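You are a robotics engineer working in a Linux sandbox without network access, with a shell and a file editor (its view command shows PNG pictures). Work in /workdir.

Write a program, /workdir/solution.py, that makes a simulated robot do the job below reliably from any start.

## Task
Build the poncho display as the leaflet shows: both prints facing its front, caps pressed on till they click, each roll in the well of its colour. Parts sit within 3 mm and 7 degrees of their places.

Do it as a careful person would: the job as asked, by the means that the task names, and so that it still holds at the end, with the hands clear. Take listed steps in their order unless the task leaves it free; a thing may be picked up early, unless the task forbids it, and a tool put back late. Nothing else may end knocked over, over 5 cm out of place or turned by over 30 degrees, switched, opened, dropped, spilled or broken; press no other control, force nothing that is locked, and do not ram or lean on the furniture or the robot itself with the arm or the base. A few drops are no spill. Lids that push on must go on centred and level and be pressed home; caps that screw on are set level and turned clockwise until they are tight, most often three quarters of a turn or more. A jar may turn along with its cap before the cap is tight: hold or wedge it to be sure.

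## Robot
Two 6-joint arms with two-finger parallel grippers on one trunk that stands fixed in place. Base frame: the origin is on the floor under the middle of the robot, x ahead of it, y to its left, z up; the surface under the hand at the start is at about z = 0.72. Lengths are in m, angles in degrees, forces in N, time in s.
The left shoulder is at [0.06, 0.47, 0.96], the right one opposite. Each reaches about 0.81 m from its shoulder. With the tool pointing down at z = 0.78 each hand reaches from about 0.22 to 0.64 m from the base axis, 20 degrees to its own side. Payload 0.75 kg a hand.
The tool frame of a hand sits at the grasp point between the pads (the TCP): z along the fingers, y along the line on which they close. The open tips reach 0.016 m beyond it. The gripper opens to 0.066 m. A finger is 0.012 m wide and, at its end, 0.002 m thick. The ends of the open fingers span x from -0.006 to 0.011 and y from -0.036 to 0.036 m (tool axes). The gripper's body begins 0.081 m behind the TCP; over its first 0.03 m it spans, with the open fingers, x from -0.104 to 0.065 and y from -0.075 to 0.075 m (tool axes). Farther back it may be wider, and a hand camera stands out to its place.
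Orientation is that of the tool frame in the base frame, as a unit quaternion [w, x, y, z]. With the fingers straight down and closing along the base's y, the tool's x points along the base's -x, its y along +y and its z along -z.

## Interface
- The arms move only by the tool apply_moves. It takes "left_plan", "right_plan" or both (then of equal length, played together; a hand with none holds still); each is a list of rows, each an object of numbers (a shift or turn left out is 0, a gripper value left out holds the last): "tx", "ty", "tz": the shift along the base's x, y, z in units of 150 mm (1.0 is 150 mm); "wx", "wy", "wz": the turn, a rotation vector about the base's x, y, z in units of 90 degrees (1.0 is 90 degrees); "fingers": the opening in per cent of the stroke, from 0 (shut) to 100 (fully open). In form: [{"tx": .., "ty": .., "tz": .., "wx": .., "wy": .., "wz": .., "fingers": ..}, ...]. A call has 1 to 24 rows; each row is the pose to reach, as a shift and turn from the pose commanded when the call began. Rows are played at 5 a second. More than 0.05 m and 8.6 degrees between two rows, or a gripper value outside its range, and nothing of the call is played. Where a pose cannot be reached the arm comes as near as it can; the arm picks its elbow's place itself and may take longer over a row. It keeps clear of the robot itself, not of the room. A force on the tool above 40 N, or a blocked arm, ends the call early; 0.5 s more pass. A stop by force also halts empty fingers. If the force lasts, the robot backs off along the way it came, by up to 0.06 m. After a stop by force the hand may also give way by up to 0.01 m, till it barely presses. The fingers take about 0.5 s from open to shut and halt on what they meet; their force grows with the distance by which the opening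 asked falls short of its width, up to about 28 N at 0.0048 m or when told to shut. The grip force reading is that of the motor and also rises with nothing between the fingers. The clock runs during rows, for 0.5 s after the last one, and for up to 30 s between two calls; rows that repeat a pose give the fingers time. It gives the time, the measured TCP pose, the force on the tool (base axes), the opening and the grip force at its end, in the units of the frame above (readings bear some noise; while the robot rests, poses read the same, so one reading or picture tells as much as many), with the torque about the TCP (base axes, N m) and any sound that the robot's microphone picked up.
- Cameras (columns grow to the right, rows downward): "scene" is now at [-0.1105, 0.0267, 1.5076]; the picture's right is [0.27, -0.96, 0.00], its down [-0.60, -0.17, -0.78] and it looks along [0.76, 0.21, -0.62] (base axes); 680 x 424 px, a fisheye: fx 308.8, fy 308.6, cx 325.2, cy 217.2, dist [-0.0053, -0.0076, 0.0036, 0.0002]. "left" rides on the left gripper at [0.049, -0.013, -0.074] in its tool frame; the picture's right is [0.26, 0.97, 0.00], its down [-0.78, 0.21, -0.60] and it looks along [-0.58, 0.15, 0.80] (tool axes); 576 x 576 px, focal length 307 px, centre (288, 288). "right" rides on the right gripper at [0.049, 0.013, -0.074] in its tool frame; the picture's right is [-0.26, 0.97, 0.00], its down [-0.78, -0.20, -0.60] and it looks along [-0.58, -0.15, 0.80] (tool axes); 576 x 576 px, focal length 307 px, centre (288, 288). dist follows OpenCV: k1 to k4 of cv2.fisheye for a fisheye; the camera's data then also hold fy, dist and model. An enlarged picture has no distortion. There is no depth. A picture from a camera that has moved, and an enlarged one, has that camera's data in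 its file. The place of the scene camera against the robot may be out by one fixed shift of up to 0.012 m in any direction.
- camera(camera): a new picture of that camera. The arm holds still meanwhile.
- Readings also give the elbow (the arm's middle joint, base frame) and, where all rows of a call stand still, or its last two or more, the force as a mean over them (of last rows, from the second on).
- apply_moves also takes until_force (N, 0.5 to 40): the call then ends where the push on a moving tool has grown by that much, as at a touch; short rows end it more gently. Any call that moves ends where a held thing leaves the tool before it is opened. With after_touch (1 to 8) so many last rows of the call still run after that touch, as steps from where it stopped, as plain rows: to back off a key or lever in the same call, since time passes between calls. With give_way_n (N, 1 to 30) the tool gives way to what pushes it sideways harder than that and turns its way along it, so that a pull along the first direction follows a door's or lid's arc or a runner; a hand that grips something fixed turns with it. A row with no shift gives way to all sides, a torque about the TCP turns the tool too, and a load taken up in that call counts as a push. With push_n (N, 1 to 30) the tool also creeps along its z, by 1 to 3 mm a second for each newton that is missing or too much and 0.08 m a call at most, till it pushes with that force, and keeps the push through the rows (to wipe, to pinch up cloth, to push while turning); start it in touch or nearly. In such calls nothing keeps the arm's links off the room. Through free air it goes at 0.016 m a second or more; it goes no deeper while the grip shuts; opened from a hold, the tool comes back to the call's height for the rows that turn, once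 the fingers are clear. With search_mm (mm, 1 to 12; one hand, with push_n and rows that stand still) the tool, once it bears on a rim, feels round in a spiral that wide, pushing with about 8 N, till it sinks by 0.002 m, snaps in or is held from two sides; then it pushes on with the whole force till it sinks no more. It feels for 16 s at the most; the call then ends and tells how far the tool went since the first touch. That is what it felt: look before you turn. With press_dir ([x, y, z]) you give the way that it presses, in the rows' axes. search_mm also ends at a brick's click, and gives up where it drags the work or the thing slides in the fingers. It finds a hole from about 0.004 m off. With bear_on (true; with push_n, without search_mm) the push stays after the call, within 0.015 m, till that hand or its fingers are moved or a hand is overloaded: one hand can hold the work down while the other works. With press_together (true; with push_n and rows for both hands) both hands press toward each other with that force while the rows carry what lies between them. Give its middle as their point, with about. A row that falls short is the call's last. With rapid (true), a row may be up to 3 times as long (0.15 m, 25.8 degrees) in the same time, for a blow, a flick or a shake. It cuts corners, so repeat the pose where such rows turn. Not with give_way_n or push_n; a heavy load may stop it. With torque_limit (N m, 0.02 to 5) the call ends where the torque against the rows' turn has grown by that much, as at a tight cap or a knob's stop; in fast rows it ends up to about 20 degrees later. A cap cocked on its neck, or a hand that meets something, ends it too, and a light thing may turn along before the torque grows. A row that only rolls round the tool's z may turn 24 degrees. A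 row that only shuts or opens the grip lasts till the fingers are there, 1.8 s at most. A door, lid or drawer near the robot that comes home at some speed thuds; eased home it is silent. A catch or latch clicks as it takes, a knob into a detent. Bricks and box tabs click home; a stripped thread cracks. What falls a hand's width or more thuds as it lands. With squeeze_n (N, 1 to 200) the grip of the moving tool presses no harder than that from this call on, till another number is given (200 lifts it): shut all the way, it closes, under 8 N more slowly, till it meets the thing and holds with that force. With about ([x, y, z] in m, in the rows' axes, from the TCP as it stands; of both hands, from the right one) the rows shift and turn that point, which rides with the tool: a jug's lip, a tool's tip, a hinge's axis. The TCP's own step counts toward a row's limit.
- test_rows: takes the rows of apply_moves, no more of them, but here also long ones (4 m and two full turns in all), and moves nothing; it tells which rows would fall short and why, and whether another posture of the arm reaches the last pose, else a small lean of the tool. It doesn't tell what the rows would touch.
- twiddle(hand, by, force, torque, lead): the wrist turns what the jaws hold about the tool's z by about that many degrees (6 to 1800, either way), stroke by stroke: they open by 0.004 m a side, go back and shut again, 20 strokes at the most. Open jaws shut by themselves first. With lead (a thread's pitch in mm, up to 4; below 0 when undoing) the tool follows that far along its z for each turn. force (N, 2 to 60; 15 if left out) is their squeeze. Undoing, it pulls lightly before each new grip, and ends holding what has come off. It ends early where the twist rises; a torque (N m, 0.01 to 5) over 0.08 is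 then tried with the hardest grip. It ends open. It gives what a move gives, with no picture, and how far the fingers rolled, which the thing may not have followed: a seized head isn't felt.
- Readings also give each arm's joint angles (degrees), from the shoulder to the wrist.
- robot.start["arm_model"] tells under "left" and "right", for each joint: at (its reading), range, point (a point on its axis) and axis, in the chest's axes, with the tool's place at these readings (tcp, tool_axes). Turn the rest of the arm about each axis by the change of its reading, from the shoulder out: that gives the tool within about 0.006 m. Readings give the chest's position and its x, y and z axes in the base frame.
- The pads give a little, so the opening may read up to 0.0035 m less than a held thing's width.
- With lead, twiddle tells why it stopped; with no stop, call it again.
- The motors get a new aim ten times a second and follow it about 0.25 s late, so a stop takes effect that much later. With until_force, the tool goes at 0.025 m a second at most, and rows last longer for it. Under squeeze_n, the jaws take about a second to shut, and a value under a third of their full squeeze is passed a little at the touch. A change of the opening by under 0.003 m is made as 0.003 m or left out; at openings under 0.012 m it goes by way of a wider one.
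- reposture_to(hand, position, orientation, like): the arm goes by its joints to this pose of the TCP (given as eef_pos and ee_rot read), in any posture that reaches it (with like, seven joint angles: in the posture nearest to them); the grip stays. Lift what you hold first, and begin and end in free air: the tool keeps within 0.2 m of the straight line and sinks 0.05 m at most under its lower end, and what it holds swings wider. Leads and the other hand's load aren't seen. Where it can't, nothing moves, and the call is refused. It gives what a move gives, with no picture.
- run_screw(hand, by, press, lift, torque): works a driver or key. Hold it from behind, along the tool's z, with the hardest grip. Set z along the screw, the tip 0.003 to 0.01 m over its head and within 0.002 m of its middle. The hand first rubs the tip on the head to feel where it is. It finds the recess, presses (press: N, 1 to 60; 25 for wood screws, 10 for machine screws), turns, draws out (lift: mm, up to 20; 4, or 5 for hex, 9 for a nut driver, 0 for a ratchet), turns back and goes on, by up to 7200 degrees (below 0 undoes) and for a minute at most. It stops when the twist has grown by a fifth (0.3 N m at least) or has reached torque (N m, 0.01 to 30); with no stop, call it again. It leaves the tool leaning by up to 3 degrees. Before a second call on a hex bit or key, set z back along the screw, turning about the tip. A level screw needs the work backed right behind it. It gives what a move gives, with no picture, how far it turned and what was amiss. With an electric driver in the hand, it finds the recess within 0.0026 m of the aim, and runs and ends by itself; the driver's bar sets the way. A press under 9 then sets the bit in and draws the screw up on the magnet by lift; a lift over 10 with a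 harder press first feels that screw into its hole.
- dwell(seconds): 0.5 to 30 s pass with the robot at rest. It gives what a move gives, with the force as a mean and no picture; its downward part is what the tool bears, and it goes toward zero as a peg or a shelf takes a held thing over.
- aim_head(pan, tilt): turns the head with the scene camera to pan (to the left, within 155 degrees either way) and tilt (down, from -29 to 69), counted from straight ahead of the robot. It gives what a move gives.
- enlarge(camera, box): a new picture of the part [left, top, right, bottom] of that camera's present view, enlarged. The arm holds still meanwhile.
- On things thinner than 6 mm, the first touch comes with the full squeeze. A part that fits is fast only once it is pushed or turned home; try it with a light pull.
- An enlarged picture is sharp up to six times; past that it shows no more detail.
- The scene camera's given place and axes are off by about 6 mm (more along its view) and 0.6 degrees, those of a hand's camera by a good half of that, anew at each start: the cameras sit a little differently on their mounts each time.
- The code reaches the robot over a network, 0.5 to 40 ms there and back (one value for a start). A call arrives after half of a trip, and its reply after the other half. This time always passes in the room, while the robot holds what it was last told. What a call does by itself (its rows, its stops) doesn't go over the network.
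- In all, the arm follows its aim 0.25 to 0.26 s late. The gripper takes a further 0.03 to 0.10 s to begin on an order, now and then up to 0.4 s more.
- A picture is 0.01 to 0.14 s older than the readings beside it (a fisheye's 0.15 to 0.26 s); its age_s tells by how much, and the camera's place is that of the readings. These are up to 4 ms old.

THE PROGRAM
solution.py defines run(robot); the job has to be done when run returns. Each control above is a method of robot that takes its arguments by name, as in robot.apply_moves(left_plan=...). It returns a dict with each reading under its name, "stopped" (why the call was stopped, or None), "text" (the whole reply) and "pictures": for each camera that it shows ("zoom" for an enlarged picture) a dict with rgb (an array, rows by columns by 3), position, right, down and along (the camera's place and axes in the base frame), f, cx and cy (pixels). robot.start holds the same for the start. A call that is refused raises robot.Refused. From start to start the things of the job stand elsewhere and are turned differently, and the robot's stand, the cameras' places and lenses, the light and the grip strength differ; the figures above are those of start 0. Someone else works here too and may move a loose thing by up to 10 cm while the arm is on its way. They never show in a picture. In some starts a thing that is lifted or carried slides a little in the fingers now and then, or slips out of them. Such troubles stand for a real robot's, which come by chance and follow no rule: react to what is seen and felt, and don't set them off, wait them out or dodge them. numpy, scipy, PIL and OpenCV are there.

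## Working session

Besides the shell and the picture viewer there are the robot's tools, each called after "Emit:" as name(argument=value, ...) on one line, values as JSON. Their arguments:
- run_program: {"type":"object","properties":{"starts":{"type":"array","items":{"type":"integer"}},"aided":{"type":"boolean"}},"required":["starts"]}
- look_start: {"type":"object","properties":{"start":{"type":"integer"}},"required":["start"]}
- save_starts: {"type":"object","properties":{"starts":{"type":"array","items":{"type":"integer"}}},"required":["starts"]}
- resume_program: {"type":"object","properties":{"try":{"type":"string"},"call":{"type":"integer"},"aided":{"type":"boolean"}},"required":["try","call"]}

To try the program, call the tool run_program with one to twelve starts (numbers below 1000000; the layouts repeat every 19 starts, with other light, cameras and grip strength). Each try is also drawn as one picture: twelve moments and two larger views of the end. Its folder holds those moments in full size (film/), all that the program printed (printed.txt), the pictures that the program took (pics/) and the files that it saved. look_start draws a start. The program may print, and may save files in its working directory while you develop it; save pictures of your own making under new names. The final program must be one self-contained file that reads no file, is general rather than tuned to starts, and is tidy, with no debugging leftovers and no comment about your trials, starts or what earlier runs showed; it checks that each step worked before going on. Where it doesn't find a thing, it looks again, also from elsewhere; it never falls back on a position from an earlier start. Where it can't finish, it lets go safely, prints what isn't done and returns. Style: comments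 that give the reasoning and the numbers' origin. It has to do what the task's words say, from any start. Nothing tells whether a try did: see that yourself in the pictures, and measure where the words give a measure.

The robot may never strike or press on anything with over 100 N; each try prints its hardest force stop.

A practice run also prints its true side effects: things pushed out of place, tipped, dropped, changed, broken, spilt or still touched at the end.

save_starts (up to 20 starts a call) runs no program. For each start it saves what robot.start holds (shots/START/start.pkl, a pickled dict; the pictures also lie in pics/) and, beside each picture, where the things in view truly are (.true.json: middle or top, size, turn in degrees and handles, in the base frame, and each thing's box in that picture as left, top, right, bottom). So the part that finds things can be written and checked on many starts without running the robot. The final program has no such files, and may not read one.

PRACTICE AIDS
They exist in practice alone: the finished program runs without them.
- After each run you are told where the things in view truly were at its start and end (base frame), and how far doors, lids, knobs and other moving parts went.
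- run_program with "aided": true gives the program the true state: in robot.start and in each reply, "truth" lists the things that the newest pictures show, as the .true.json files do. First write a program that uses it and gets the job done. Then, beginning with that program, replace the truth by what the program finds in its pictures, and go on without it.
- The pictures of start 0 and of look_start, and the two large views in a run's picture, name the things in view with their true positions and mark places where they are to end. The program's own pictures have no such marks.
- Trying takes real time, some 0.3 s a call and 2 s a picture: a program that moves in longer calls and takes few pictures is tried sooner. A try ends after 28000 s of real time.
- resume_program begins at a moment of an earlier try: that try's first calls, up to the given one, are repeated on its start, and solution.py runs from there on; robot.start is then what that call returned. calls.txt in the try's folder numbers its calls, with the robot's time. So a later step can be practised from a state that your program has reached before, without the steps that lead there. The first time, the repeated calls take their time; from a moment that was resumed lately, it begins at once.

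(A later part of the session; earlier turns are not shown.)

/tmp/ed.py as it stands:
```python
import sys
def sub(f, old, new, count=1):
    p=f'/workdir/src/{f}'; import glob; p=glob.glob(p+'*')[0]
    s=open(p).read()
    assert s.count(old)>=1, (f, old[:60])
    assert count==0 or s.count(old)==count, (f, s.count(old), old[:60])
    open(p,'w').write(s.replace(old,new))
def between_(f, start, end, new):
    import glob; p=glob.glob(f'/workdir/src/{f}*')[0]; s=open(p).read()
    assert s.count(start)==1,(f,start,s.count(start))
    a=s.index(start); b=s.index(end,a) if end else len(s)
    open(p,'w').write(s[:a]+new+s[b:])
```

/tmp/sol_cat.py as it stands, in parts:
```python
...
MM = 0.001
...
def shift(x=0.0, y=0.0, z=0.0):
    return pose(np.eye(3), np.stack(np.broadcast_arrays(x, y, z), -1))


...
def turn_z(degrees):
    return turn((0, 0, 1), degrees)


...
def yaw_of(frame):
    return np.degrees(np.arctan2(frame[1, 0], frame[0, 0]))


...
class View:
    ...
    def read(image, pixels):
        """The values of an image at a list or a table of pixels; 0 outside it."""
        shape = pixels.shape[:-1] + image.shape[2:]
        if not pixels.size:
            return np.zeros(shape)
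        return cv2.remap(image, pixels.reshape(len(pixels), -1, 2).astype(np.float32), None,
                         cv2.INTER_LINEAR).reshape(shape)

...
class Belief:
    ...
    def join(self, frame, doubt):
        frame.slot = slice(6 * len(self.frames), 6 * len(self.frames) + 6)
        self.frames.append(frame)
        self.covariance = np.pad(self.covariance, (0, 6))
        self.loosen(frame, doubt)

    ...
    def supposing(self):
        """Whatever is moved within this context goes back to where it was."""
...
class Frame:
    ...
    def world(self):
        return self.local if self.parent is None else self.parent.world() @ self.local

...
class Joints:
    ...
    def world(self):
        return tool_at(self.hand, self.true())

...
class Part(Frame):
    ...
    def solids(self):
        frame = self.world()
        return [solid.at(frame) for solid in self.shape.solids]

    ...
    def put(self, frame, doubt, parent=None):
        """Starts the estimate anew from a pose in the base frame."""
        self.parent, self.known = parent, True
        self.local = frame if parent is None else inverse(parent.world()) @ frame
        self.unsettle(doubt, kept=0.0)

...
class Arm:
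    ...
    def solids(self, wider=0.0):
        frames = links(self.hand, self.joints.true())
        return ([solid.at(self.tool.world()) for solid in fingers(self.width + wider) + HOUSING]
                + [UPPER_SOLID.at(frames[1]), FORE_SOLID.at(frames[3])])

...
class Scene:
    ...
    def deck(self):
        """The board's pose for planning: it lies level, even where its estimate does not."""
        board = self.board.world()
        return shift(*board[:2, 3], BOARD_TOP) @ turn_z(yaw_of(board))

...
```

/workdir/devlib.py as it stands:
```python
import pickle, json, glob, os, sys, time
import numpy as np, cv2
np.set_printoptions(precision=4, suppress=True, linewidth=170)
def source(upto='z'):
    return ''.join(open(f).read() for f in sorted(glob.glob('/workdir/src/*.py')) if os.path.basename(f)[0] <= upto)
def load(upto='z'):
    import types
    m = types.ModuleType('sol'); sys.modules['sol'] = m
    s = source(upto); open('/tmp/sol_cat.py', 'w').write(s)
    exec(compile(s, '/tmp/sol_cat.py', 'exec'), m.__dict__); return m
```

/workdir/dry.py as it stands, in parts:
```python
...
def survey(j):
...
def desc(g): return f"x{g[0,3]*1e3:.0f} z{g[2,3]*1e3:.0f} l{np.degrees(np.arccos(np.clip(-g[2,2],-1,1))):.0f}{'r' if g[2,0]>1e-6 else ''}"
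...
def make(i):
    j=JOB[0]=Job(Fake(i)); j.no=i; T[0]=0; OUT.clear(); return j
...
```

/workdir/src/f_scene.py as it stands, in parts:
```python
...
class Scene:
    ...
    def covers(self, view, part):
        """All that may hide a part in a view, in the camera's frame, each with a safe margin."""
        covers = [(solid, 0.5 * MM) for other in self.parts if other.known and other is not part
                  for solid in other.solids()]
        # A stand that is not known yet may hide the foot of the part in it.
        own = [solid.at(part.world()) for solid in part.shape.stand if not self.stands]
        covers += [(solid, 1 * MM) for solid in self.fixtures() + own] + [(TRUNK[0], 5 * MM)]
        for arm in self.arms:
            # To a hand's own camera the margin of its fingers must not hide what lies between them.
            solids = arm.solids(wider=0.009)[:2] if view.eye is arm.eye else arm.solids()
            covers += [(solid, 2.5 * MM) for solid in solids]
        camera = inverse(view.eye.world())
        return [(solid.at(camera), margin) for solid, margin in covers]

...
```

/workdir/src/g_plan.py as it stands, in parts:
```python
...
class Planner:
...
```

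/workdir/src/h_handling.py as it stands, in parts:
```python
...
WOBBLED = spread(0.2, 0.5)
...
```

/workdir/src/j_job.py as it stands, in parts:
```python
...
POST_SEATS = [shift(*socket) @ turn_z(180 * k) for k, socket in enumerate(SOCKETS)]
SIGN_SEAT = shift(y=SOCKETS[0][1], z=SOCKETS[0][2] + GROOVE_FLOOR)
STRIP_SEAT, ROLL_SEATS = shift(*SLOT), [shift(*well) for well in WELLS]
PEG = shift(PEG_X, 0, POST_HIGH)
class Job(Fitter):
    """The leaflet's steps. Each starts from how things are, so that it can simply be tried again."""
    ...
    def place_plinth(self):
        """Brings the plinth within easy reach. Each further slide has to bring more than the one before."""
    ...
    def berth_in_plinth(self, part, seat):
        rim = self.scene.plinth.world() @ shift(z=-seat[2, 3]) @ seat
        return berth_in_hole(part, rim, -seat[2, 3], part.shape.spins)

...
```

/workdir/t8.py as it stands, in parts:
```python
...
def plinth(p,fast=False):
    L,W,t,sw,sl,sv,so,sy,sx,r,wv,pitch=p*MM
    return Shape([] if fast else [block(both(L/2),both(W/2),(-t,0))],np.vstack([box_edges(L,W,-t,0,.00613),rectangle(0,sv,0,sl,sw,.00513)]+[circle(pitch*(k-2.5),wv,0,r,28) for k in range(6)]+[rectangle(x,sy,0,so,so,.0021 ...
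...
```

```bash
cd /workdir && cat > /tmp/e3.py <<'EOF'
exec(open('/tmp/ed.py').read())
sub('f_', '''        covers = [(solid, 0.5 * MM) for other in self.parts if other.known and other is not part
                  for solid in other.solids()]
''', '''        # An edge that only just shows over the sign cannot be told from the sign's own.
        covers = [(solid, (3 if other is self.sign else 0.5) * MM) for other in self.parts
                  if other.known and other is not part for solid in other.solids()]
''')
EOF
python3 /tmp/e3.py && (python3 dry.py 0 1 2 3 4 5 6 7 8 9 > /tmp/d1.txt 2>&1 & python3 dry.py 10 11 12 13 14 15 16 17 18 > /tmp/d2.txt 2>&1; wait; cat /tmp/d1.txt /tmp/d2.txt)
```

```text
The display is built.
0 sim 675s cpu 29s slide21->(0.475,-0.003) pos:R2[x0 z130 l60] pos:R0[x0 z50 l49] sig:R4[x-22 z120 l22r] cap:R6[x-4 z21 l50] cap:R1[x1 z20 l10] str:R8[x0 z33 l0]s str:R1[x-53 z33 l55r] yel:L11[x0 z55 l0]r yel:R7[x0 z75 l40] ora:L8[x0 z55 l12]r ora:R4[x0 z64 l49] red:L5[x0 z55 l31]r red:R1[x0 z55 l40] gre:L13[x-3 z92 l35] blu:L5[x-4 z65 l70r] pur:L1[x0 z55 l67]
The display is built.
1 sim 626s cpu 22s slide84->(0.440,0.024) pos:R4[x0 z50 l49]r pos:L0[x0 z50 l49] pos:R0[x0 z110 l25] sig:R3[x68 z120 l44r] cap:R9[x2 z19 l0]r cap:L3[x3 z19 l10r] cap:R1[x-0 z21 l20] str:L3[x-27 z33 l0] pur:L1[x0 z55 l49r] blu:L2[x-3 z69 l35] gre:L3[x-2 z61 l22] yel:L3[x-2 z61 l22] ora:L4[x-2 z61 l22] red:L1[x0 z55 l67]
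The display is built.
2 sim 680s cpu 31s slide50->(0.428,0.001) pos:R1[x0 z130 l60] pos:R0[x0 z110 l25] sig:R1[x-22 z120 l22] cap:R6[x3 z22 l40] cap:R1[x0 z20 l10] str:R7[x0 z33 l0]s str:R2[x-0 z33 l44r] yel:L6[x0 z55 l0]r yel:R2[x0 z64 l40r] ora:L7[x0 z55 l0]r ora:R3[x-3 z67 l52r] red:L5[x0 z55 l31]r red:R1[x0 z55 l40] gre:L2[x0 z64 l40] blu:L3[x0 z64 l49] pur:L0[x0 z55 l67]
The display is built.
3 sim 672s cpu 30s slide38->(0.473,0.019) pos:R4[x0 z130 l60] pos:R0[x0 z110 l25] sig:R6[x-22 z120 l0]s sig:R0[x-45 z120 l33r] cap:R8[x2 z19 l0]r cap:L3[x1 z22 l30] cap:R1[x1 z20 l10] str:R10[x27 z33 l11]s str:R1[x-53 z33 l55r] ora:L8[x0 z55 l0]r ora:R4[x0 z64 l58r] red:L5[x0 z55 l31]r red:R1[x0 z55 l40] yel:L12[x1 z88 l70] gre:L6[x-3 z69 l35] blu:L4[x0 z64 l49] pur:L1[x0 z55 l67]
The display is built.
4 sim 631s cpu 19s slide69->(0.483,-0.007) pos:R5[x0 z70 l37]r pos:L0[x0 z90 l49] pos:R0[x0 z50 l49] sig:R4[x68 z120 l55r] cap:R10[x-2 z22 l30]r cap:L2[x-0 z21 l20] cap:R2[x-0 z21 l20] str:R4[x0 z33 l22r] pur:L4[x0 z55 l22]r pur:R0[x0 z55 l31] blu:L3[x0 z64 l40] gre:L2[x-3 z69 l35] yel:L3[x0 z64 l31] ora:L3[x-2 z61 l22] red:L1[x0 z64 l67]
The display is built.
5 sim 573s cpu 19s pos:R4[x0 z50 l49]r pos:L0[x0 z50 l49] pos:R0[x0 z90 l25] sig:R2[x45 z120 l44r] cap:R7[x0 z20 l10]r cap:L1[x-0 z20 l10] cap:R1[x0 z20 l10] str:R2[x27 z33 l0] pur:L3[x0 z64 l58r] blu:L2[x-3 z69 l35] gre:L3[x0 z64 l31] yel:L3[x2 z61 l22] ora:L4[x-2 z61 l22] red:L1[x0 z55 l67]
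The display is built.
6 sim 682s cpu 31s slide76->(0.430,-0.000) pos:R1[x0 z130 l60] pos:R0[x0 z110 l25] sig:R1[x-22 z120 l22] cap:R5[x-7 z19 l40r] cap:R1[x0 z20 l10] str:R7[x0 z33 l0]s str:R2[x0 z33 l44r] yel:L6[x0 z55 l0]r yel:R2[x0 z64 l40r] ora:L7[x0 z55 l0]r ora:R3[x-3 z67 l52r] red:L5[x0 z55 l31]r red:R1[x0 z55 l40] gre:L2[x0 z64 l40] blu:L3[x0 z64 l49] pur:L0[x0 z55 l67]
The display is built.
7 sim 615s cpu 24s slide71->(0.430,0.073) pos:R4[x0 z50 l49]r pos:L0[x0 z50 l49] pos:R0[x0 z110 l25] sig:R4[x68 z120 l44r] cap:R6[x2 z19 l0]r cap:L1[x-1 z20 l10] cap:R2[x-0 z21 l20] str:L3[x0 z33 l0] pur:L0[x0 z55 l31] blu:L3[x-2 z61 l22] gre:L3[x-2 z61 l22] yel:L3[x-2 z61 l22] ora:L3[x-4 z67 l52] red:L1[x0 z55 l67]
The display is built.
8 sim 636s cpu 22s slide61->(0.490,-0.000) pos:R4[x0 z90 l49]r pos:L0[x0 z50 l49] pos:R0[x0 z110 l25] sig:R4[x68 z120 l66r] cap:R11[x2 z19 l0]r cap:L6[x-2 z22 l40] cap:R2[x0 z21 l20] str:L4[x0 z33 l22r] pur:L4[x0 z55 l22]r pur:R0[x0 z55 l31] blu:L3[x0 z64 l40] gre:L2[x-3 z69 l35] yel:L3[x0 z64 l31] ora:L3[x-2 z61 l22] red:L0[x0 z55 l67]
The display is built.
9 sim 585s cpu 20s pos:R4[x0 z50 l49]r pos:L0[x0 z50 l49] pos:R0[x0 z90 l25] sig:R3[x45 z120 l44r] cap:R7[x-1 z20 l10]r cap:L2[x-1 z20 l10] cap:R1[x-0 z21 l20] str:L2[x-27 z33 l0] pur:L1[x0 z55 l58r] blu:L2[x-3 z69 l35] gre:L3[x0 z64 l31] yel:L3[x-2 z61 l22] ora:L4[x-2 z61 l22] red:L1[x0 z55 l67]
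The display is built.
10 sim 570s cpu 21s pos:R4[x0 z50 l49]r pos:L0[x0 z50 l49] pos:R0[x0 z110 l25] sig:R3[x45 z120 l44r] cap:R7[x1 z20 l10]r cap:L2[x0 z21 l20] cap:R1[x-1 z20 l10] str:L1[x0 z33 l0] pur:L0[x0 z55 l40] blu:L3[x0 z64 l31] gre:L3[x-2 z61 l22] yel:L3[x-2 z61 l22] ora:L4[x0 z75 l58] red:L1[x0 z55 l58]
The display is built.
11 sim 689s cpu 30s slide28->(0.475,-0.003) pos:R2[x0 z130 l60] pos:R0[x0 z90 l25] sig:R4[x-22 z120 l22r] cap:R12[x1 z19 l0]r cap:L7[x5 z19 l40r] cap:R1[x1 z20 l10] str:R8[x0 z33 l0]s str:R1[x-53 z33 l55r] yel:L11[x0 z55 l0]r yel:R7[x0 z75 l40] ora:L8[x0 z55 l12]r ora:R4[x0 z64 l49] red:L5[x0 z55 l31]r red:R1[x0 z55 l40] gre:L13[x-3 z92 l35] blu:L5[x-4 z65 l70r] pur:L1[x0 z55 l67]
The display is built.
12 sim 616s cpu 23s slide117->(0.431,-0.017) pos:R4[x0 z50 l49]r pos:L0[x0 z90 l25] pos:R0[x0 z50 l49] sig:R2[x45 z120 l44r] cap:R8[x4 z19 l10r]r cap:L1[x1 z20 l10] cap:R1[x1 z20 l10] str:R3[x27 z33 l0] pur:L3[x0 z55 l49r] blu:L2[x-3 z69 l35] gre:L3[x0 z64 l31] yel:L3[x-2 z61 l22] ora:L3[x-2 z61 l22] red:L1[x0 z55 l67]
The display is built.
13 sim 573s cpu 20s pos:R4[x0 z50 l49]r pos:L0[x0 z50 l49] pos:R0[x0 z90 l25] sig:R2[x45 z120 l44r] cap:R9[x2 z19 l0]r cap:L2[x1 z20 l10] cap:R1[x-1 z20 l10] str:R2[x27 z33 l0] pur:L3[x0 z64 l58r] blu:L2[x-3 z69 l35] gre:L2[x-3 z69 l35] yel:L3[x-2 z61 l22] ora:L3[x-2 z61 l22] red:L1[x0 z55 l67]
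place_plinth: no hand reaches the plinth
place_plinth: no hand reaches the plinth
place_plinth: no hand reaches the plinth
place_plinth: no hand reaches the plinth
place_plinth: no hand reaches the plinth
fit_roll: no hand can bring the green roll to its place
fit_roll: no hand can bring the green roll to its place
fit_roll: no hand can bring the green roll to its place
fit_roll: no hand can bring the green roll to its place
fit_roll: no hand can bring the green roll to its place
fit_roll: no hand can bring the green roll to its place
fit_roll: no hand can bring the blue roll to its place
fit_roll: no hand can bring the blue roll to its place
fit_roll: no hand can bring the blue roll to its place
fit_roll: no hand can bring the blue roll to its place
fit_roll: no hand can bring the blue roll to its place
fit_roll: no hand can bring the blue roll to its place
fit_roll: no hand can bring the purple roll to its place
fit_roll: no hand can bring the purple roll to its place
fit_roll: no hand can bring the purple roll to its place
fit_roll: no hand can bring the purple roll to its place
fit_roll: no hand can bring the purple roll to its place
fit_roll: no hand can bring the purple roll to its place
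fit_roll: no hand can bring the green roll to its place
fit_roll: no hand can bring the green roll to its place
fit_roll: no hand can bring the green roll to its place
fit_roll: no hand can bring the green roll to its place
fit_roll: no hand can bring the green roll to its place
fit_roll: no hand can bring the green roll to its place
fit_roll: no hand can bring the blue roll to its place
fit_roll: no hand can bring the blue roll to its place
fit_roll: no hand can bring the blue roll to its place
fit_roll: no hand can bring the blue roll to its place
fit_roll: no hand can bring the blue roll to its place
fit_roll: no hand can bring the blue roll to its place
fit_roll: no hand can bring the purple roll to its place
fit_roll: no hand can bring the purple roll to its place
fit_roll: no hand can bring the purple roll to its place
fit_roll: no hand can bring the purple roll to its place
fit_roll: no hand can bring the purple roll to its place
fit_roll: no hand can bring the purple roll to its place
Not in place: green roll, blue roll, purple roll
14 sim 645s cpu 45s pos:R9[x0 z130 l37r]r pos:L3[x0 z130 l72] pos:R0[x0 z50 l49] sig:R8[x22 z120 l0]s sig:R1[x-67 z120 l44r] cap:R10[x1 z19 l0]r cap:L5[x1 z22 l30] cap:R1[x-0 z21 l20] str:R10[x0 z33 l33]s str:R2[x-80 z33 l55r] yel:L50[x0 z55 l0]r yel:R46[x-0 z65 l70] ora:L9[x0 z55 l12]r ora:R5[x0 z75 l76] red:L5[x0 z55 l0]r red:R1[x0 z55 l67] green roll:FAIL green roll:FAIL green roll:FAIL green roll:FAIL green roll:FAIL green roll:FAIL blue roll:FAIL blue roll:FAIL blue roll:FAIL blue roll:FAIL blue roll:FAIL blue roll:FAIL purple roll:FAIL purple roll:FAIL purple roll:FAIL purple roll:FAIL purple roll:FAIL purple roll:FAIL green roll:FAIL green roll:FAIL green roll:FAIL green roll:FAIL green roll:FAIL green roll:FAIL blue roll:FAIL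 blue roll:FAIL blue roll:FAIL blue roll:FAIL blue roll:FAIL blue roll:FAIL purple roll:FAIL purple roll:FAIL purple roll:FAIL purple roll:FAIL purple roll:FAIL purple roll:FAIL
The display is built.
15 sim 625s cpu 22s slide48->(0.430,-0.001) pos:R4[x0 z50 l49]r pos:L0[x0 z50 l49] pos:R0[x0 z50 l49] sig:R2[x45 z120 l44r] cap:R7[x-2 z19 l10r]r cap:L1[x0 z20 l10] cap:R1[x-1 z20 l10] str:R2[x27 z33 l0] pur:L2[x0 z55 l58r] blu:L2[x-3 z69 l35] gre:L3[x-1 z61 l22] yel:L3[x-2 z61 l22] ora:L4[x-1 z61 l22] red:L1[x0 z55 l67]
The display is built.
16 sim 623s cpu 21s slide63->(0.443,-0.002) pos:R4[x0 z50 l49]r pos:L0[x0 z50 l49] pos:R0[x0 z110 l25] sig:R2[x45 z120 l44r] cap:R10[x2 z19 l0]r cap:L4[x0 z21 l20] cap:R1[x1 z20 l10] str:L3[x-27 z33 l0] pur:L2[x0 z55 l58r] blu:L2[x-3 z69 l35] gre:L3[x0 z64 l31] yel:L3[x-2 z61 l22] ora:L4[x-2 z61 l22] red:L1[x0 z55 l67]
The display is built.
17 sim 673s cpu 32s slide57->(0.432,-0.001) pos:R1[x0 z130 l60] pos:R0[x0 z90 l25] sig:R1[x-45 z120 l22r] cap:R7[x2 z19 l40r] cap:R1[x-1 z20 l10] str:R7[x0 z33 l0]s str:R2[x0 z33 l44r] yel:L6[x0 z55 l0]r yel:R2[x0 z64 l40r] ora:L8[x0 z55 l22]r ora:R3[x2 z67 l52r] red:L5[x0 z55 l0]r red:R1[x0 z55 l31] gre:L3[x-3 z69 l35] blu:L3[x0 z64 l49] pur:L0[x0 z55 l67]
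The display is built.
18 sim 669s cpu 22s slide50->(0.549,-0.076) slide66->(0.483,-0.075) pos:R5[x0 z70 l37]r pos:L0[x0 z90 l49] pos:R0[x0 z70 l60] sig:R3[x68 z120 l55r] cap:R7[x-8 z17 l50r] cap:R1[x1 z20 l10] str:R1[x0 z33 l0] blu:L4[x0 z55 l31]r blu:R0[x0 z55 l22] pur:L5[x0 z55 l12]r pur:R1[x0 z55 l58] gre:L4[x0 z64 l40] yel:L2[x-3 z69 l35] ora:L4[x-2 z61 l22] red:L1[x0 z64 l67]
```

```bash
cd /workdir && grep -n "HOUSING" -B3 -A14 src/a_geometry.py | sed -n 1,70p; diff <(grep -A12 "^HOUSING" src_020/a_geometry.py) <(grep -A12 "^HOUSING" src/a_geometry.py) | head -40; grep -h "HOOK\|STEP\|BURDEN" runs/020_start90/dev.txt | cut -c1-150 | head -70
```

```text
239-                                                      ((-0.020, 0.030), 0.036, -0.081))
240-                       for x in xs for y in (0, thick)])
241-MIRROR = np.diag([1.0, -1.0, 1.0, 1.0])
242:HOUSING = [
243-    Solid.around([(x, y, z) for z in (-0.081, -0.105) for wide, long in ((0.02, 0.075), (0.032, 0.04))
244-                  for x in both(wide) for y in both(long)]),
245-    block((0.030, 0.068), both(0.026), (-0.066, -0.100)),
246-    Solid.around([(x, y, z) for x, z in ((-0.104, -0.091), (-0.114, -0.118), (-0.075, -0.138), (-0.03, -0.138),
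247-                                         (-0.03, -0.095)) for y in both(0.024)]),
248-    block(both(0.038), both(0.04), (-0.105, -0.23)),
249-]
250-UPPER_SOLID = block((-0.035, 0.095), both(0.04), (-0.03, 0.33))
251-FORE_SOLID = block(both(0.032), both(0.036), (0.0, 0.31))
252-# The robot's own platform, and the turrets that the arms stand on.
253-TRUNK = [block((-0.4, 0.184), both(0.62), (0.5, 0.833))] + [
254-    block((-0.04, 0.15), (0.37 * side, 0.57 * side), (0.8, 1.0)) for side in SIDE.values()]
255-
256-
5,6c5,7
<     block((-0.104, -0.030), both(0.023), (-0.081, -0.135)),
<     block(both(0.035), both(0.04), (-0.105, -0.23)),
---
>     Solid.around([(x, y, z) for x, z in ((-0.104, -0.091), (-0.114, -0.118), (-0.075, -0.138), (-0.03, -0.138),
>                                          (-0.03, -0.095)) for y in both(0.024)]),
>     block(both(0.038), both(0.04), (-0.105, -0.23)),
13d13
< 
[  0     0s] STEP 1 survey []
[ 20     5s] STEP 2 read_wells []
[ 22     5s] STEP 3 calibrate ['left']
[ 35    42s] STEP 4 calibrate ['right']
[ 52    74s] STEP 5 place_plinth []
[ 53    74s] BURDEN [0.569, 0.033] 70 12.4 0.2s cpu
[ 53    74s] BURDEN [0.5, 0.028] 90 26.1 0.1s cpu
[ 53    74s] BURDEN [0.5, 0.043] 90 26.3 0.1s cpu
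[ 53    74s] BURDEN [0.5, 0.058] 90 26.6 0.1s cpu
[ 53    74s] BURDEN [0.515, 0.028] 90 27.0 0.1s cpu
[ 53    74s] BURDEN [0.5, 0.073] 90 27.0 0.1s cpu
[ 53    74s] BURDEN [0.515, 0.043] 90 27.3 0.1s cpu
[ 53    74s] BURDEN [0.515, 0.058] 90 27.6 0.1s cpu
[ 53    74s] BURDEN [0.51, 0.083] 90 28.0 0.1s cpu
[ 53    74s] BURDEN [0.53, 0.028] 90 8.6 0.2s cpu
[ 53    74s] BURDEN [0.52, 0.073] 90 12.1 0.2s cpu
[ 53    74s] BURDEN [0.53, 0.043] 90 8.3 0.2s cpu
[ 53    74s] BURDEN [0.53, 0.058] 90 8.4 0.2s cpu
[ 53    74s] BURDEN [0.53, 0.083] 90 8.7 0.2s cpu
[ 53    74s] BURDEN [0.545, 0.028] 90 29.4 0.1s cpu
[ 53    74s] BURDEN [0.545, 0.043] 90 29.7 0.2s cpu
[ 53    74s] BURDEN [0.54, 0.068] 90 9.6 0.2s cpu
[ 53    74s] BURDEN [0.55, 0.058] 90 30.4 0.2s cpu
[ 53    74s] BURDEN [0.545, 0.083] 90 23.8 0.2s cpu
[ 53    74s] BURDEN [0.56, 0.028] 90 30.9 0.1s cpu
[ 53    74s] BURDEN [0.56, 0.043] 90 31.1 0.1s cpu
[ 53    74s] BURDEN [0.555, 0.073] 90 31.3 0.2s cpu
[ 53    74s] BURDEN [0.565, 0.058] 90 32.0 0.1s cpu
[ 53    74s] HOOK left well 125 cost 2.4 x2 z2 lean34 head0 0.0s cpu
[ 53    74s] HOOK left well 75 cost 2.9 x1 z2 lean34 head-60 0.0s cpu
[ 53    74s] HOOK right well -125 cost 2.7 x2 z2 lean34 head-15 0.0s cpu
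[ 53    74s] HOOK right well -75 cost 2.0 x2 z2 lean34 head30 0.0s cpu
[121   154s] BURDEN [0.535, 0.047] 90 8.4 0.2s cpu
[121   154s] BURDEN [0.5, 0.028] 90 26.1 0.1s cpu
[121   154s] BURDEN [0.5, 0.043] 90 26.4 0.1s cpu
[121   154s] BURDEN [0.501, 0.058] 90 26.7 0.1s cpu
[121   154s] BURDEN [0.501, 0.073] 90 27.1 0.1s cpu
[121   154s] BURDEN [0.515, 0.028] 90 27.1 0.1s cpu
[121   154s] BURDEN [0.515, 0.043] 90 27.3 0.1s cpu
[121   154s] BURDEN [0.516, 0.058] 90 27.6 0.1s cpu
[121   154s] BURDEN [0.511, 0.083] 90 28.0 0.1s cpu
[121   154s] BURDEN [0.53, 0.028] 90 8.5 0.2s cpu
[121   154s] BURDEN [0.521, 0.073] 90 12.0 0.2s cpu
[121   154s] BURDEN [0.53, 0.043] 90 8.4 0.2s cpu
[121   154s] BURDEN [0.531, 0.058] 90 8.4 0.2s cpu
[121   154s] BURDEN [0.531, 0.083] 90 8.7 0.2s cpu
[121   154s] BURDEN [0.545, 0.027] 90 29.5 0.1s cpu
[121   154s] BURDEN [0.545, 0.042] 90 29.7 0.2s cpu
[121   154s] BURDEN [0.541, 0.067] 90 9.6 0.2s cpu
[121   154s] BURDEN [0.551, 0.057] 90 30.5 0.1s cpu
[121   154s] BURDEN [0.546, 0.082] 90 23.4 0.2s cpu
[121   154s] BURDEN [0.56, 0.027] 90 31.0 0.1s cpu
[121   154s] BURDEN [0.56, 0.042] 90 31.2 0.1s cpu
[121   154s] BURDEN [0.556, 0.072] 90 31.4 0.1s cpu
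[121   154s] STEP 6 fit_post [1]
[169   253s] STEP 7 fit_post [0]
[227   358s] STEP 8 fit_sign []
[264   430s] STEP 9 fit_cap [1]
[318   515s] STEP 10 fit_cap [0]
[364   581s] STEP 11 fit_strip []
[478   798s] STEP 12 place_plinth []
[479   798s] BURDEN [0.527, 0.055] 93 4.4 0.0s cpu
[479   798s] BURDEN [0.499, 0.028] 90 2.1 0.0s cpu
[479   798s] HOOK left well 125 cost 4.9 x-1 z3 lean22 head-120 0.1s cpu
[479   798s] HOOK left well 75 cost inf x2 z3 lean10 head0 0.0s cpu
[479   798s] HOOK right well -125 cost 5.5 x0 z-3 lean44 head90 rolled 0.1s cpu
[479   798s] HOOK right well -75 cost inf x2 z3 lean10 head0 0.0s cpu
[539   866s] BURDEN [0.504, 0.032] 89 2.4 0.0s cpu
[539   866s] STEP 13 fit_roll [1]
[585   966s] STEP 14 fit_roll [0]
```

```bash
cd /workdir && cat > /tmp/d14.py <<'EOF'
import sys; sys.path.insert(0,'/workdir')
from dry import *
_b=Job.burden
def b(s,place): r=_b(s,place); print('  burden',place[:2,3].round(3),round(yaw_of(place)),round(r,1)); return r
Job.burden=b
_h=Planner.hook
def h(s,arm,well,goal,sh): r=_h(s,arm,well,goal,sh); print('  hook',arm.hand,round(well[0,3]*1e3),goal[:2,3].round(3),round(r[0],1)); return r
Planner.hook=h
j=make(int(sys.argv[1])); j.survey(); 
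for p in j.scene.parts: print(p.name,p.world()[:3,3].round(3),round(yaw_of(p.world())))
print('board',j.scene.deck()[:3,3],yaw_of(j.scene.deck()))
try: j.place_plinth()
except Trouble as e: print(e)
print(OUT)
EOF
python3 /tmp/d14.py 14
```

```text
plinth [0.567 0.033 0.769] 70
sign [ 0.509 -0.172  0.729] -180
red roll [0.404 0.288 0.729] -90
orange roll [0.584 0.288 0.729] -90
yellow roll [0.494 0.288 0.729] -90
green roll [0.403 0.378 0.729] -90
blue roll [0.583 0.378 0.729] -90
purple roll [0.493 0.378 0.729] -90
strip [0.389 0.048 0.729] -90
post [ 0.584 -0.252  0.729] -180
post [ 0.499 -0.252  0.729] -180
cap [ 0.39  -0.221  0.729] -77
cap [ 0.39  -0.287  0.729] -46
board [0.504 0.048 0.729] -89.99999999999999
  burden [0.567 0.033] 70 12.1
  burden [0.499 0.028] 90 26.1
  burden [0.499 0.043] 90 26.3
  burden [0.499 0.058] 90 26.6
  burden [0.514 0.028] 90 27.0
  burden [0.499 0.073] 90 27.0
  burden [0.514 0.043] 90 27.2
  burden [0.514 0.058] 90 27.5
  burden [0.509 0.083] 90 27.9
  burden [0.529 0.028] 90 12.8
  burden [0.519 0.073] 90 12.0
  burden [0.529 0.043] 90 12.9
  burden [0.529 0.058] 90 13.0
  burden [0.529 0.083] 90 13.2
  burden [0.544 0.028] 90 29.4
  burden [0.544 0.043] 90 16.1
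  burden [0.539 0.068] 90 14.5
  burden [0.549 0.058] 90 30.4
  burden [0.544 0.083] 90 17.5
  burden [0.559 0.028] 90 30.8
  burden [0.559 0.043] 90 31.0
  burden [0.554 0.073] 90 31.2
  burden [0.564 0.058] 90 31.9
  burden [0.574 0.028] 90 32.5
  burden [0.564 0.083] 90 32.6
  burden [0.574 0.043] 90 32.7
  burden [0.574 0.068] 90 33.2
  burden [0.584 0.053] 90 34.1
  burden [0.589 0.028] 90 34.3
  burden [0.579 0.083] 90 34.3
  burden [0.589 0.068] 90 35.1
  burden [0.594 0.043] 90 35.1
[]
```

View /workdir/shots/14/pics/000_scene.png

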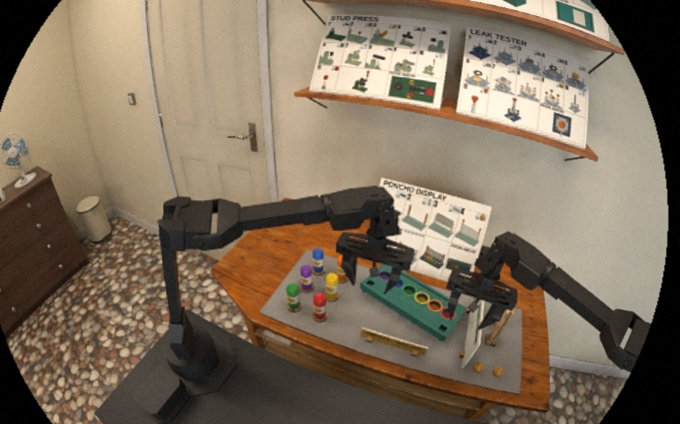

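```bash
cd /workdir && cat > /tmp/d15.py <<'EOF'
import sys; sys.path.insert(0,'/workdir')
from dry import *
j=make(int(sys.argv[1])); j.survey(); sc=j.scene
for y in (0.028,0.058,0.083):
  for x in (0.5,0.51,0.52,0.53,0.54,0.55):
    row=[]
    for gone in ([],[0],[0,3],[0,2,3]):
        with sc.belief.supposing():
            place=shift(x,y,.769)@turn_z(90); sc.plinth.local=place
            for part, seat in zip([sc.sign, *sc.posts, *sc.caps], [SIGN_SEAT, *POST_SEATS, *POST_SEATS @ PEG]): part.put(place @ seat, WOBBLED)
            for k in gone: sc.rolls[k].known=False
            leg=j.planner.leg(sc.strip,j.berth_in_plinth(sc.strip,STRIP_SEAT))
            row.append(f'{leg.cost:5.1f} '+(f'{leg.arm.hand[0]} {desc(leg.grip):14s}{leg.berth.kind[0]}' if leg.arm else ' '*17))
            for k in gone: sc.rolls[k].known=True
    print(x,y,' | '.join(row),flush=True)
EOF
python3 /tmp/d15.py 14
```

```text
0.5 0.028   inf                   |   inf                   |   inf                   |   inf                  
0.51 0.028  48.3 r x27 z33 l22   s |  42.9 l x-27 z33 l11r s |  42.7 l x-27 z33 l0   s |  42.7 l x-27 z33 l0   s
0.52 0.028  35.7 l x53 z33 l0    s |  16.6 l x-27 z33 l11r s |  16.4 l x-27 z33 l0   s |  16.4 l x-27 z33 l0   s
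0.53 0.028  38.4 l x80 z33 l22r  s |  13.8 l x-27 z33 l0   s |  13.8 l x-27 z33 l0   s |  13.8 l x-27 z33 l0   s
0.54 0.028  42.0 l x-27 z33 l22  s |  22.8 l x-27 z33 l0   s |  22.8 l x-27 z33 l0   s |  22.8 l x-27 z33 l0   s
0.55 0.028   inf                   |   inf                   |   inf                   |   inf                  
0.5 0.058   inf                   |   inf                   |   inf                   |   inf                  
0.51 0.058  47.9 l x80 z33 l22r  s |  42.6 l x-27 z33 l11r s |  42.4 l x-27 z33 l0   s |  42.4 l x-27 z33 l0   s
0.52 0.058  35.6 l x53 z33 l0    s |  16.4 l x-27 z33 l0   s |  16.3 l x-27 z33 l0   s |  16.3 l x-27 z33 l0   s
0.53 0.058  37.1 l x53 z33 l0    s |  12.5 l x-27 z33 l0   s |  12.5 l x-27 z33 l0   s |  12.5 l x-27 z33 l0   s
0.54 0.058  38.2 l x80 z33 l22r  s |  13.6 l x-27 z33 l0   s |  13.6 l x-27 z33 l0   s |  13.6 l x-27 z33 l0   s
0.55 0.058   inf                   |  20.9 l x-27 z33 l11r s |  20.6 l x-27 z33 l0   s |  20.6 l x-27 z33 l0   s
0.5 0.083   inf                   |   inf                   |   inf                   |   inf                  
0.51 0.083  47.4 l x80 z33 l22r  s |  41.6 l x-27 z33 l11r s |  41.5 l x-27 z33 l0   s |  41.5 l x-27 z33 l0   s
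0.52 0.083  34.3 l x53 z33 l0    s |  15.2 l x-27 z33 l11r s |  15.0 l x-27 z33 l0   s |  15.0 l x-27 z33 l0   s
0.53 0.083  35.4 l x53 z33 l0    s |  11.4 l x-27 z33 l11r s |  11.1 l x-27 z33 l0   s |  11.1 l x-27 z33 l0   s
0.54 0.083  36.8 l x53 z33 l0    s |  12.5 l x-27 z33 l0   s |  12.5 l x-27 z33 l0   s |  12.5 l x-27 z33 l0   s
0.55 0.083   inf                   |  15.3 l x-27 z33 l11r s |  15.0 l x-27 z33 l0   s |  15.0 l x-27 z33 l0   s
```

```bash
cd /workdir && cat src/d_belief.py
```

```text
# ----------------------------------------------------------------------------- the filter

class Belief:
    """The joint covariance of all frames; each frame keeps its own best estimate."""

    def __init__(self):
        self.frames, self.covariance = [], np.zeros((0, 0))

    def join(self, frame, doubt):
        frame.slot = slice(6 * len(self.frames), 6 * len(self.frames) + 6)
        self.frames.append(frame)
        self.covariance = np.pad(self.covariance, (0, 6))
        self.loosen(frame, doubt)

    def loosen(self, frame, doubt, kept=1.0):
        """Adds doubt to a frame, of whose old error a share is kept."""
        self.covariance[frame.slot] *= kept
        self.covariance[:, frame.slot] *= kept
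        self.covariance[frame.slot, frame.slot] += doubt

    def rates(self, frame, origin=None):
        """How a frame's pose against another changes with the state, as a twist in its own axes."""
        result = np.zeros((6, len(self.covariance)))
        for link, sign in ((frame, 1), (origin, -1)):
            while link is not None:
                result[:, link.slot] += sign * link.rates()
                link = link.parent
        return adjoint(inverse(frame.world())) @ result

    def doubt(self, frame, origin=None):
        rates = self.rates(frame, origin)
        return rates @ self.covariance @ rates.T

    def fuse(self, frame, origin, found):
        """Takes in a match of a frame's shape in a picture from the camera at origin."""
        rates = self.rates(frame, origin)
        doubt = rates @ self.covariance @ rates.T + spread(0.05, 0.02)
        offset = untwist(inverse(frame.world()) @ origin.world() @ found.relative)
        after = np.linalg.inv(np.linalg.inv(doubt) + found.information)
        gain = self.covariance @ rates.T @ np.linalg.inv(doubt)
        change = gain @ after @ (found.pull + found.information @ offset)
        self.covariance -= gain @ (doubt - after) @ gain.T
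        self.covariance = (self.covariance + self.covariance.T) / 2
        for each in self.frames:
            each.correct(change[each.slot])

    def saved(self):
        return self.covariance.copy(), [dict(vars(frame)) for frame in self.frames]

    def restore(self, saved):
        self.covariance = saved[0].copy()
        for frame, values in zip(self.frames, saved[1]):
            vars(frame).update(values)

    @contextmanager
    def supposing(self):
        """Whatever is moved within this context goes back to where it was."""
        before = self.saved()
        try:
            yield
        finally:
            self.restore(before)


class Frame:
    """An estimated pose against a parent frame, or against the base."""

    def __init__(self, belief, local, doubt, parent=None):
        self.belief, self.local, self.parent = belief, local, parent
        belief.join(self, doubt)

    def world(self):
        return self.local if self.parent is None else self.parent.world() @ self.local

    def rates(self):
        return adjoint(self.world())

    def correct(self, change):
        self.local = self.local @ twist(change)


class Joints:
    """An arm's readings and the constant offsets by which its joints truly differ from them."""
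    parent = None

    def __init__(self, belief, hand):
        self.belief, self.hand, self.reading, self.offset = belief, hand, np.zeros(6), np.zeros(6)
        # The task says that a hand lies some millimetres and up to 6 degrees off: the degrees
        # have to be in the wrist, as the long links would make centimetres of them.
        belief.join(self, np.diag(np.radians([1.0, 1.0, 1.5, 3.5, 3.5, 3.5]) ** 2))

    def true(self):
        return self.reading + self.offset

    def world(self):
        return tool_at(self.hand, self.true())

    def rates(self):
        return jacobian(self.hand, self.true())

    def correct(self, change):
        self.offset = self.offset + change
        # A linear step leaves an error of the order of its square.
        self.belief.loosen(self, np.eye(6) * (0.5 * change @ change) ** 2)


class Part(Frame):
    """A thing of the job. Its parent is the tool that holds it, the plinth it sits in, or none."""

    def __init__(self, belief, name, shape, colour):
        super().__init__(belief, np.eye(4), spread(1, 1))
        self.name, self.shape, self.colour = name, shape, colour
        self.known = False

    def solids(self):
        frame = self.world()
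        return [solid.at(frame) for solid in self.shape.solids]

    def corners(self):
        return np.vstack([solid.corners for solid in self.solids()])

    def unsettle(self, doubt, kept=1.0):
        """Adds doubt, but none about a round part's own axis: no picture would ever settle that."""
        axes = np.r_[np.ones(5), 0 if self.shape.outline else 1]
        self.belief.loosen(self, doubt * np.outer(axes, axes), kept)

    def put(self, frame, doubt, parent=None):
        """Starts the estimate anew from a pose in the base frame."""
        self.parent, self.known = parent, True
        self.local = frame if parent is None else inverse(parent.world()) @ frame
        self.unsettle(doubt, kept=0.0)

    def move(self, change):
        """Changes the estimate in its own axes; its error stays the same motion in the room."""
        into, covariance = adjoint(inverse(change)), self.belief.covariance
        self.local = self.local @ change
        covariance[self.slot] = into @ covariance[self.slot]
        covariance[:, self.slot] = covariance[:, self.slot] @ into.T

    def lose(self):
        """Keeps the last pose only as a hint for the search."""
        self.local, self.parent, self.known = self.world(), None, False

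    def twins(self):
        """The turns after which a post or a roll looks much the same; a lying one may be end for end."""
        turns = turn_z(np.arange(0, 360, 90 if self.shape is POST else 360))
        if self.shape in (POST, ROLL) and tilt_of(self.world()) > 45:
            high = self.shape.solids[0].corners[:, 2].max()
            turns = np.vstack([turns, shift(z=high) @ turn_x(180) @ turns])
        return turns
```

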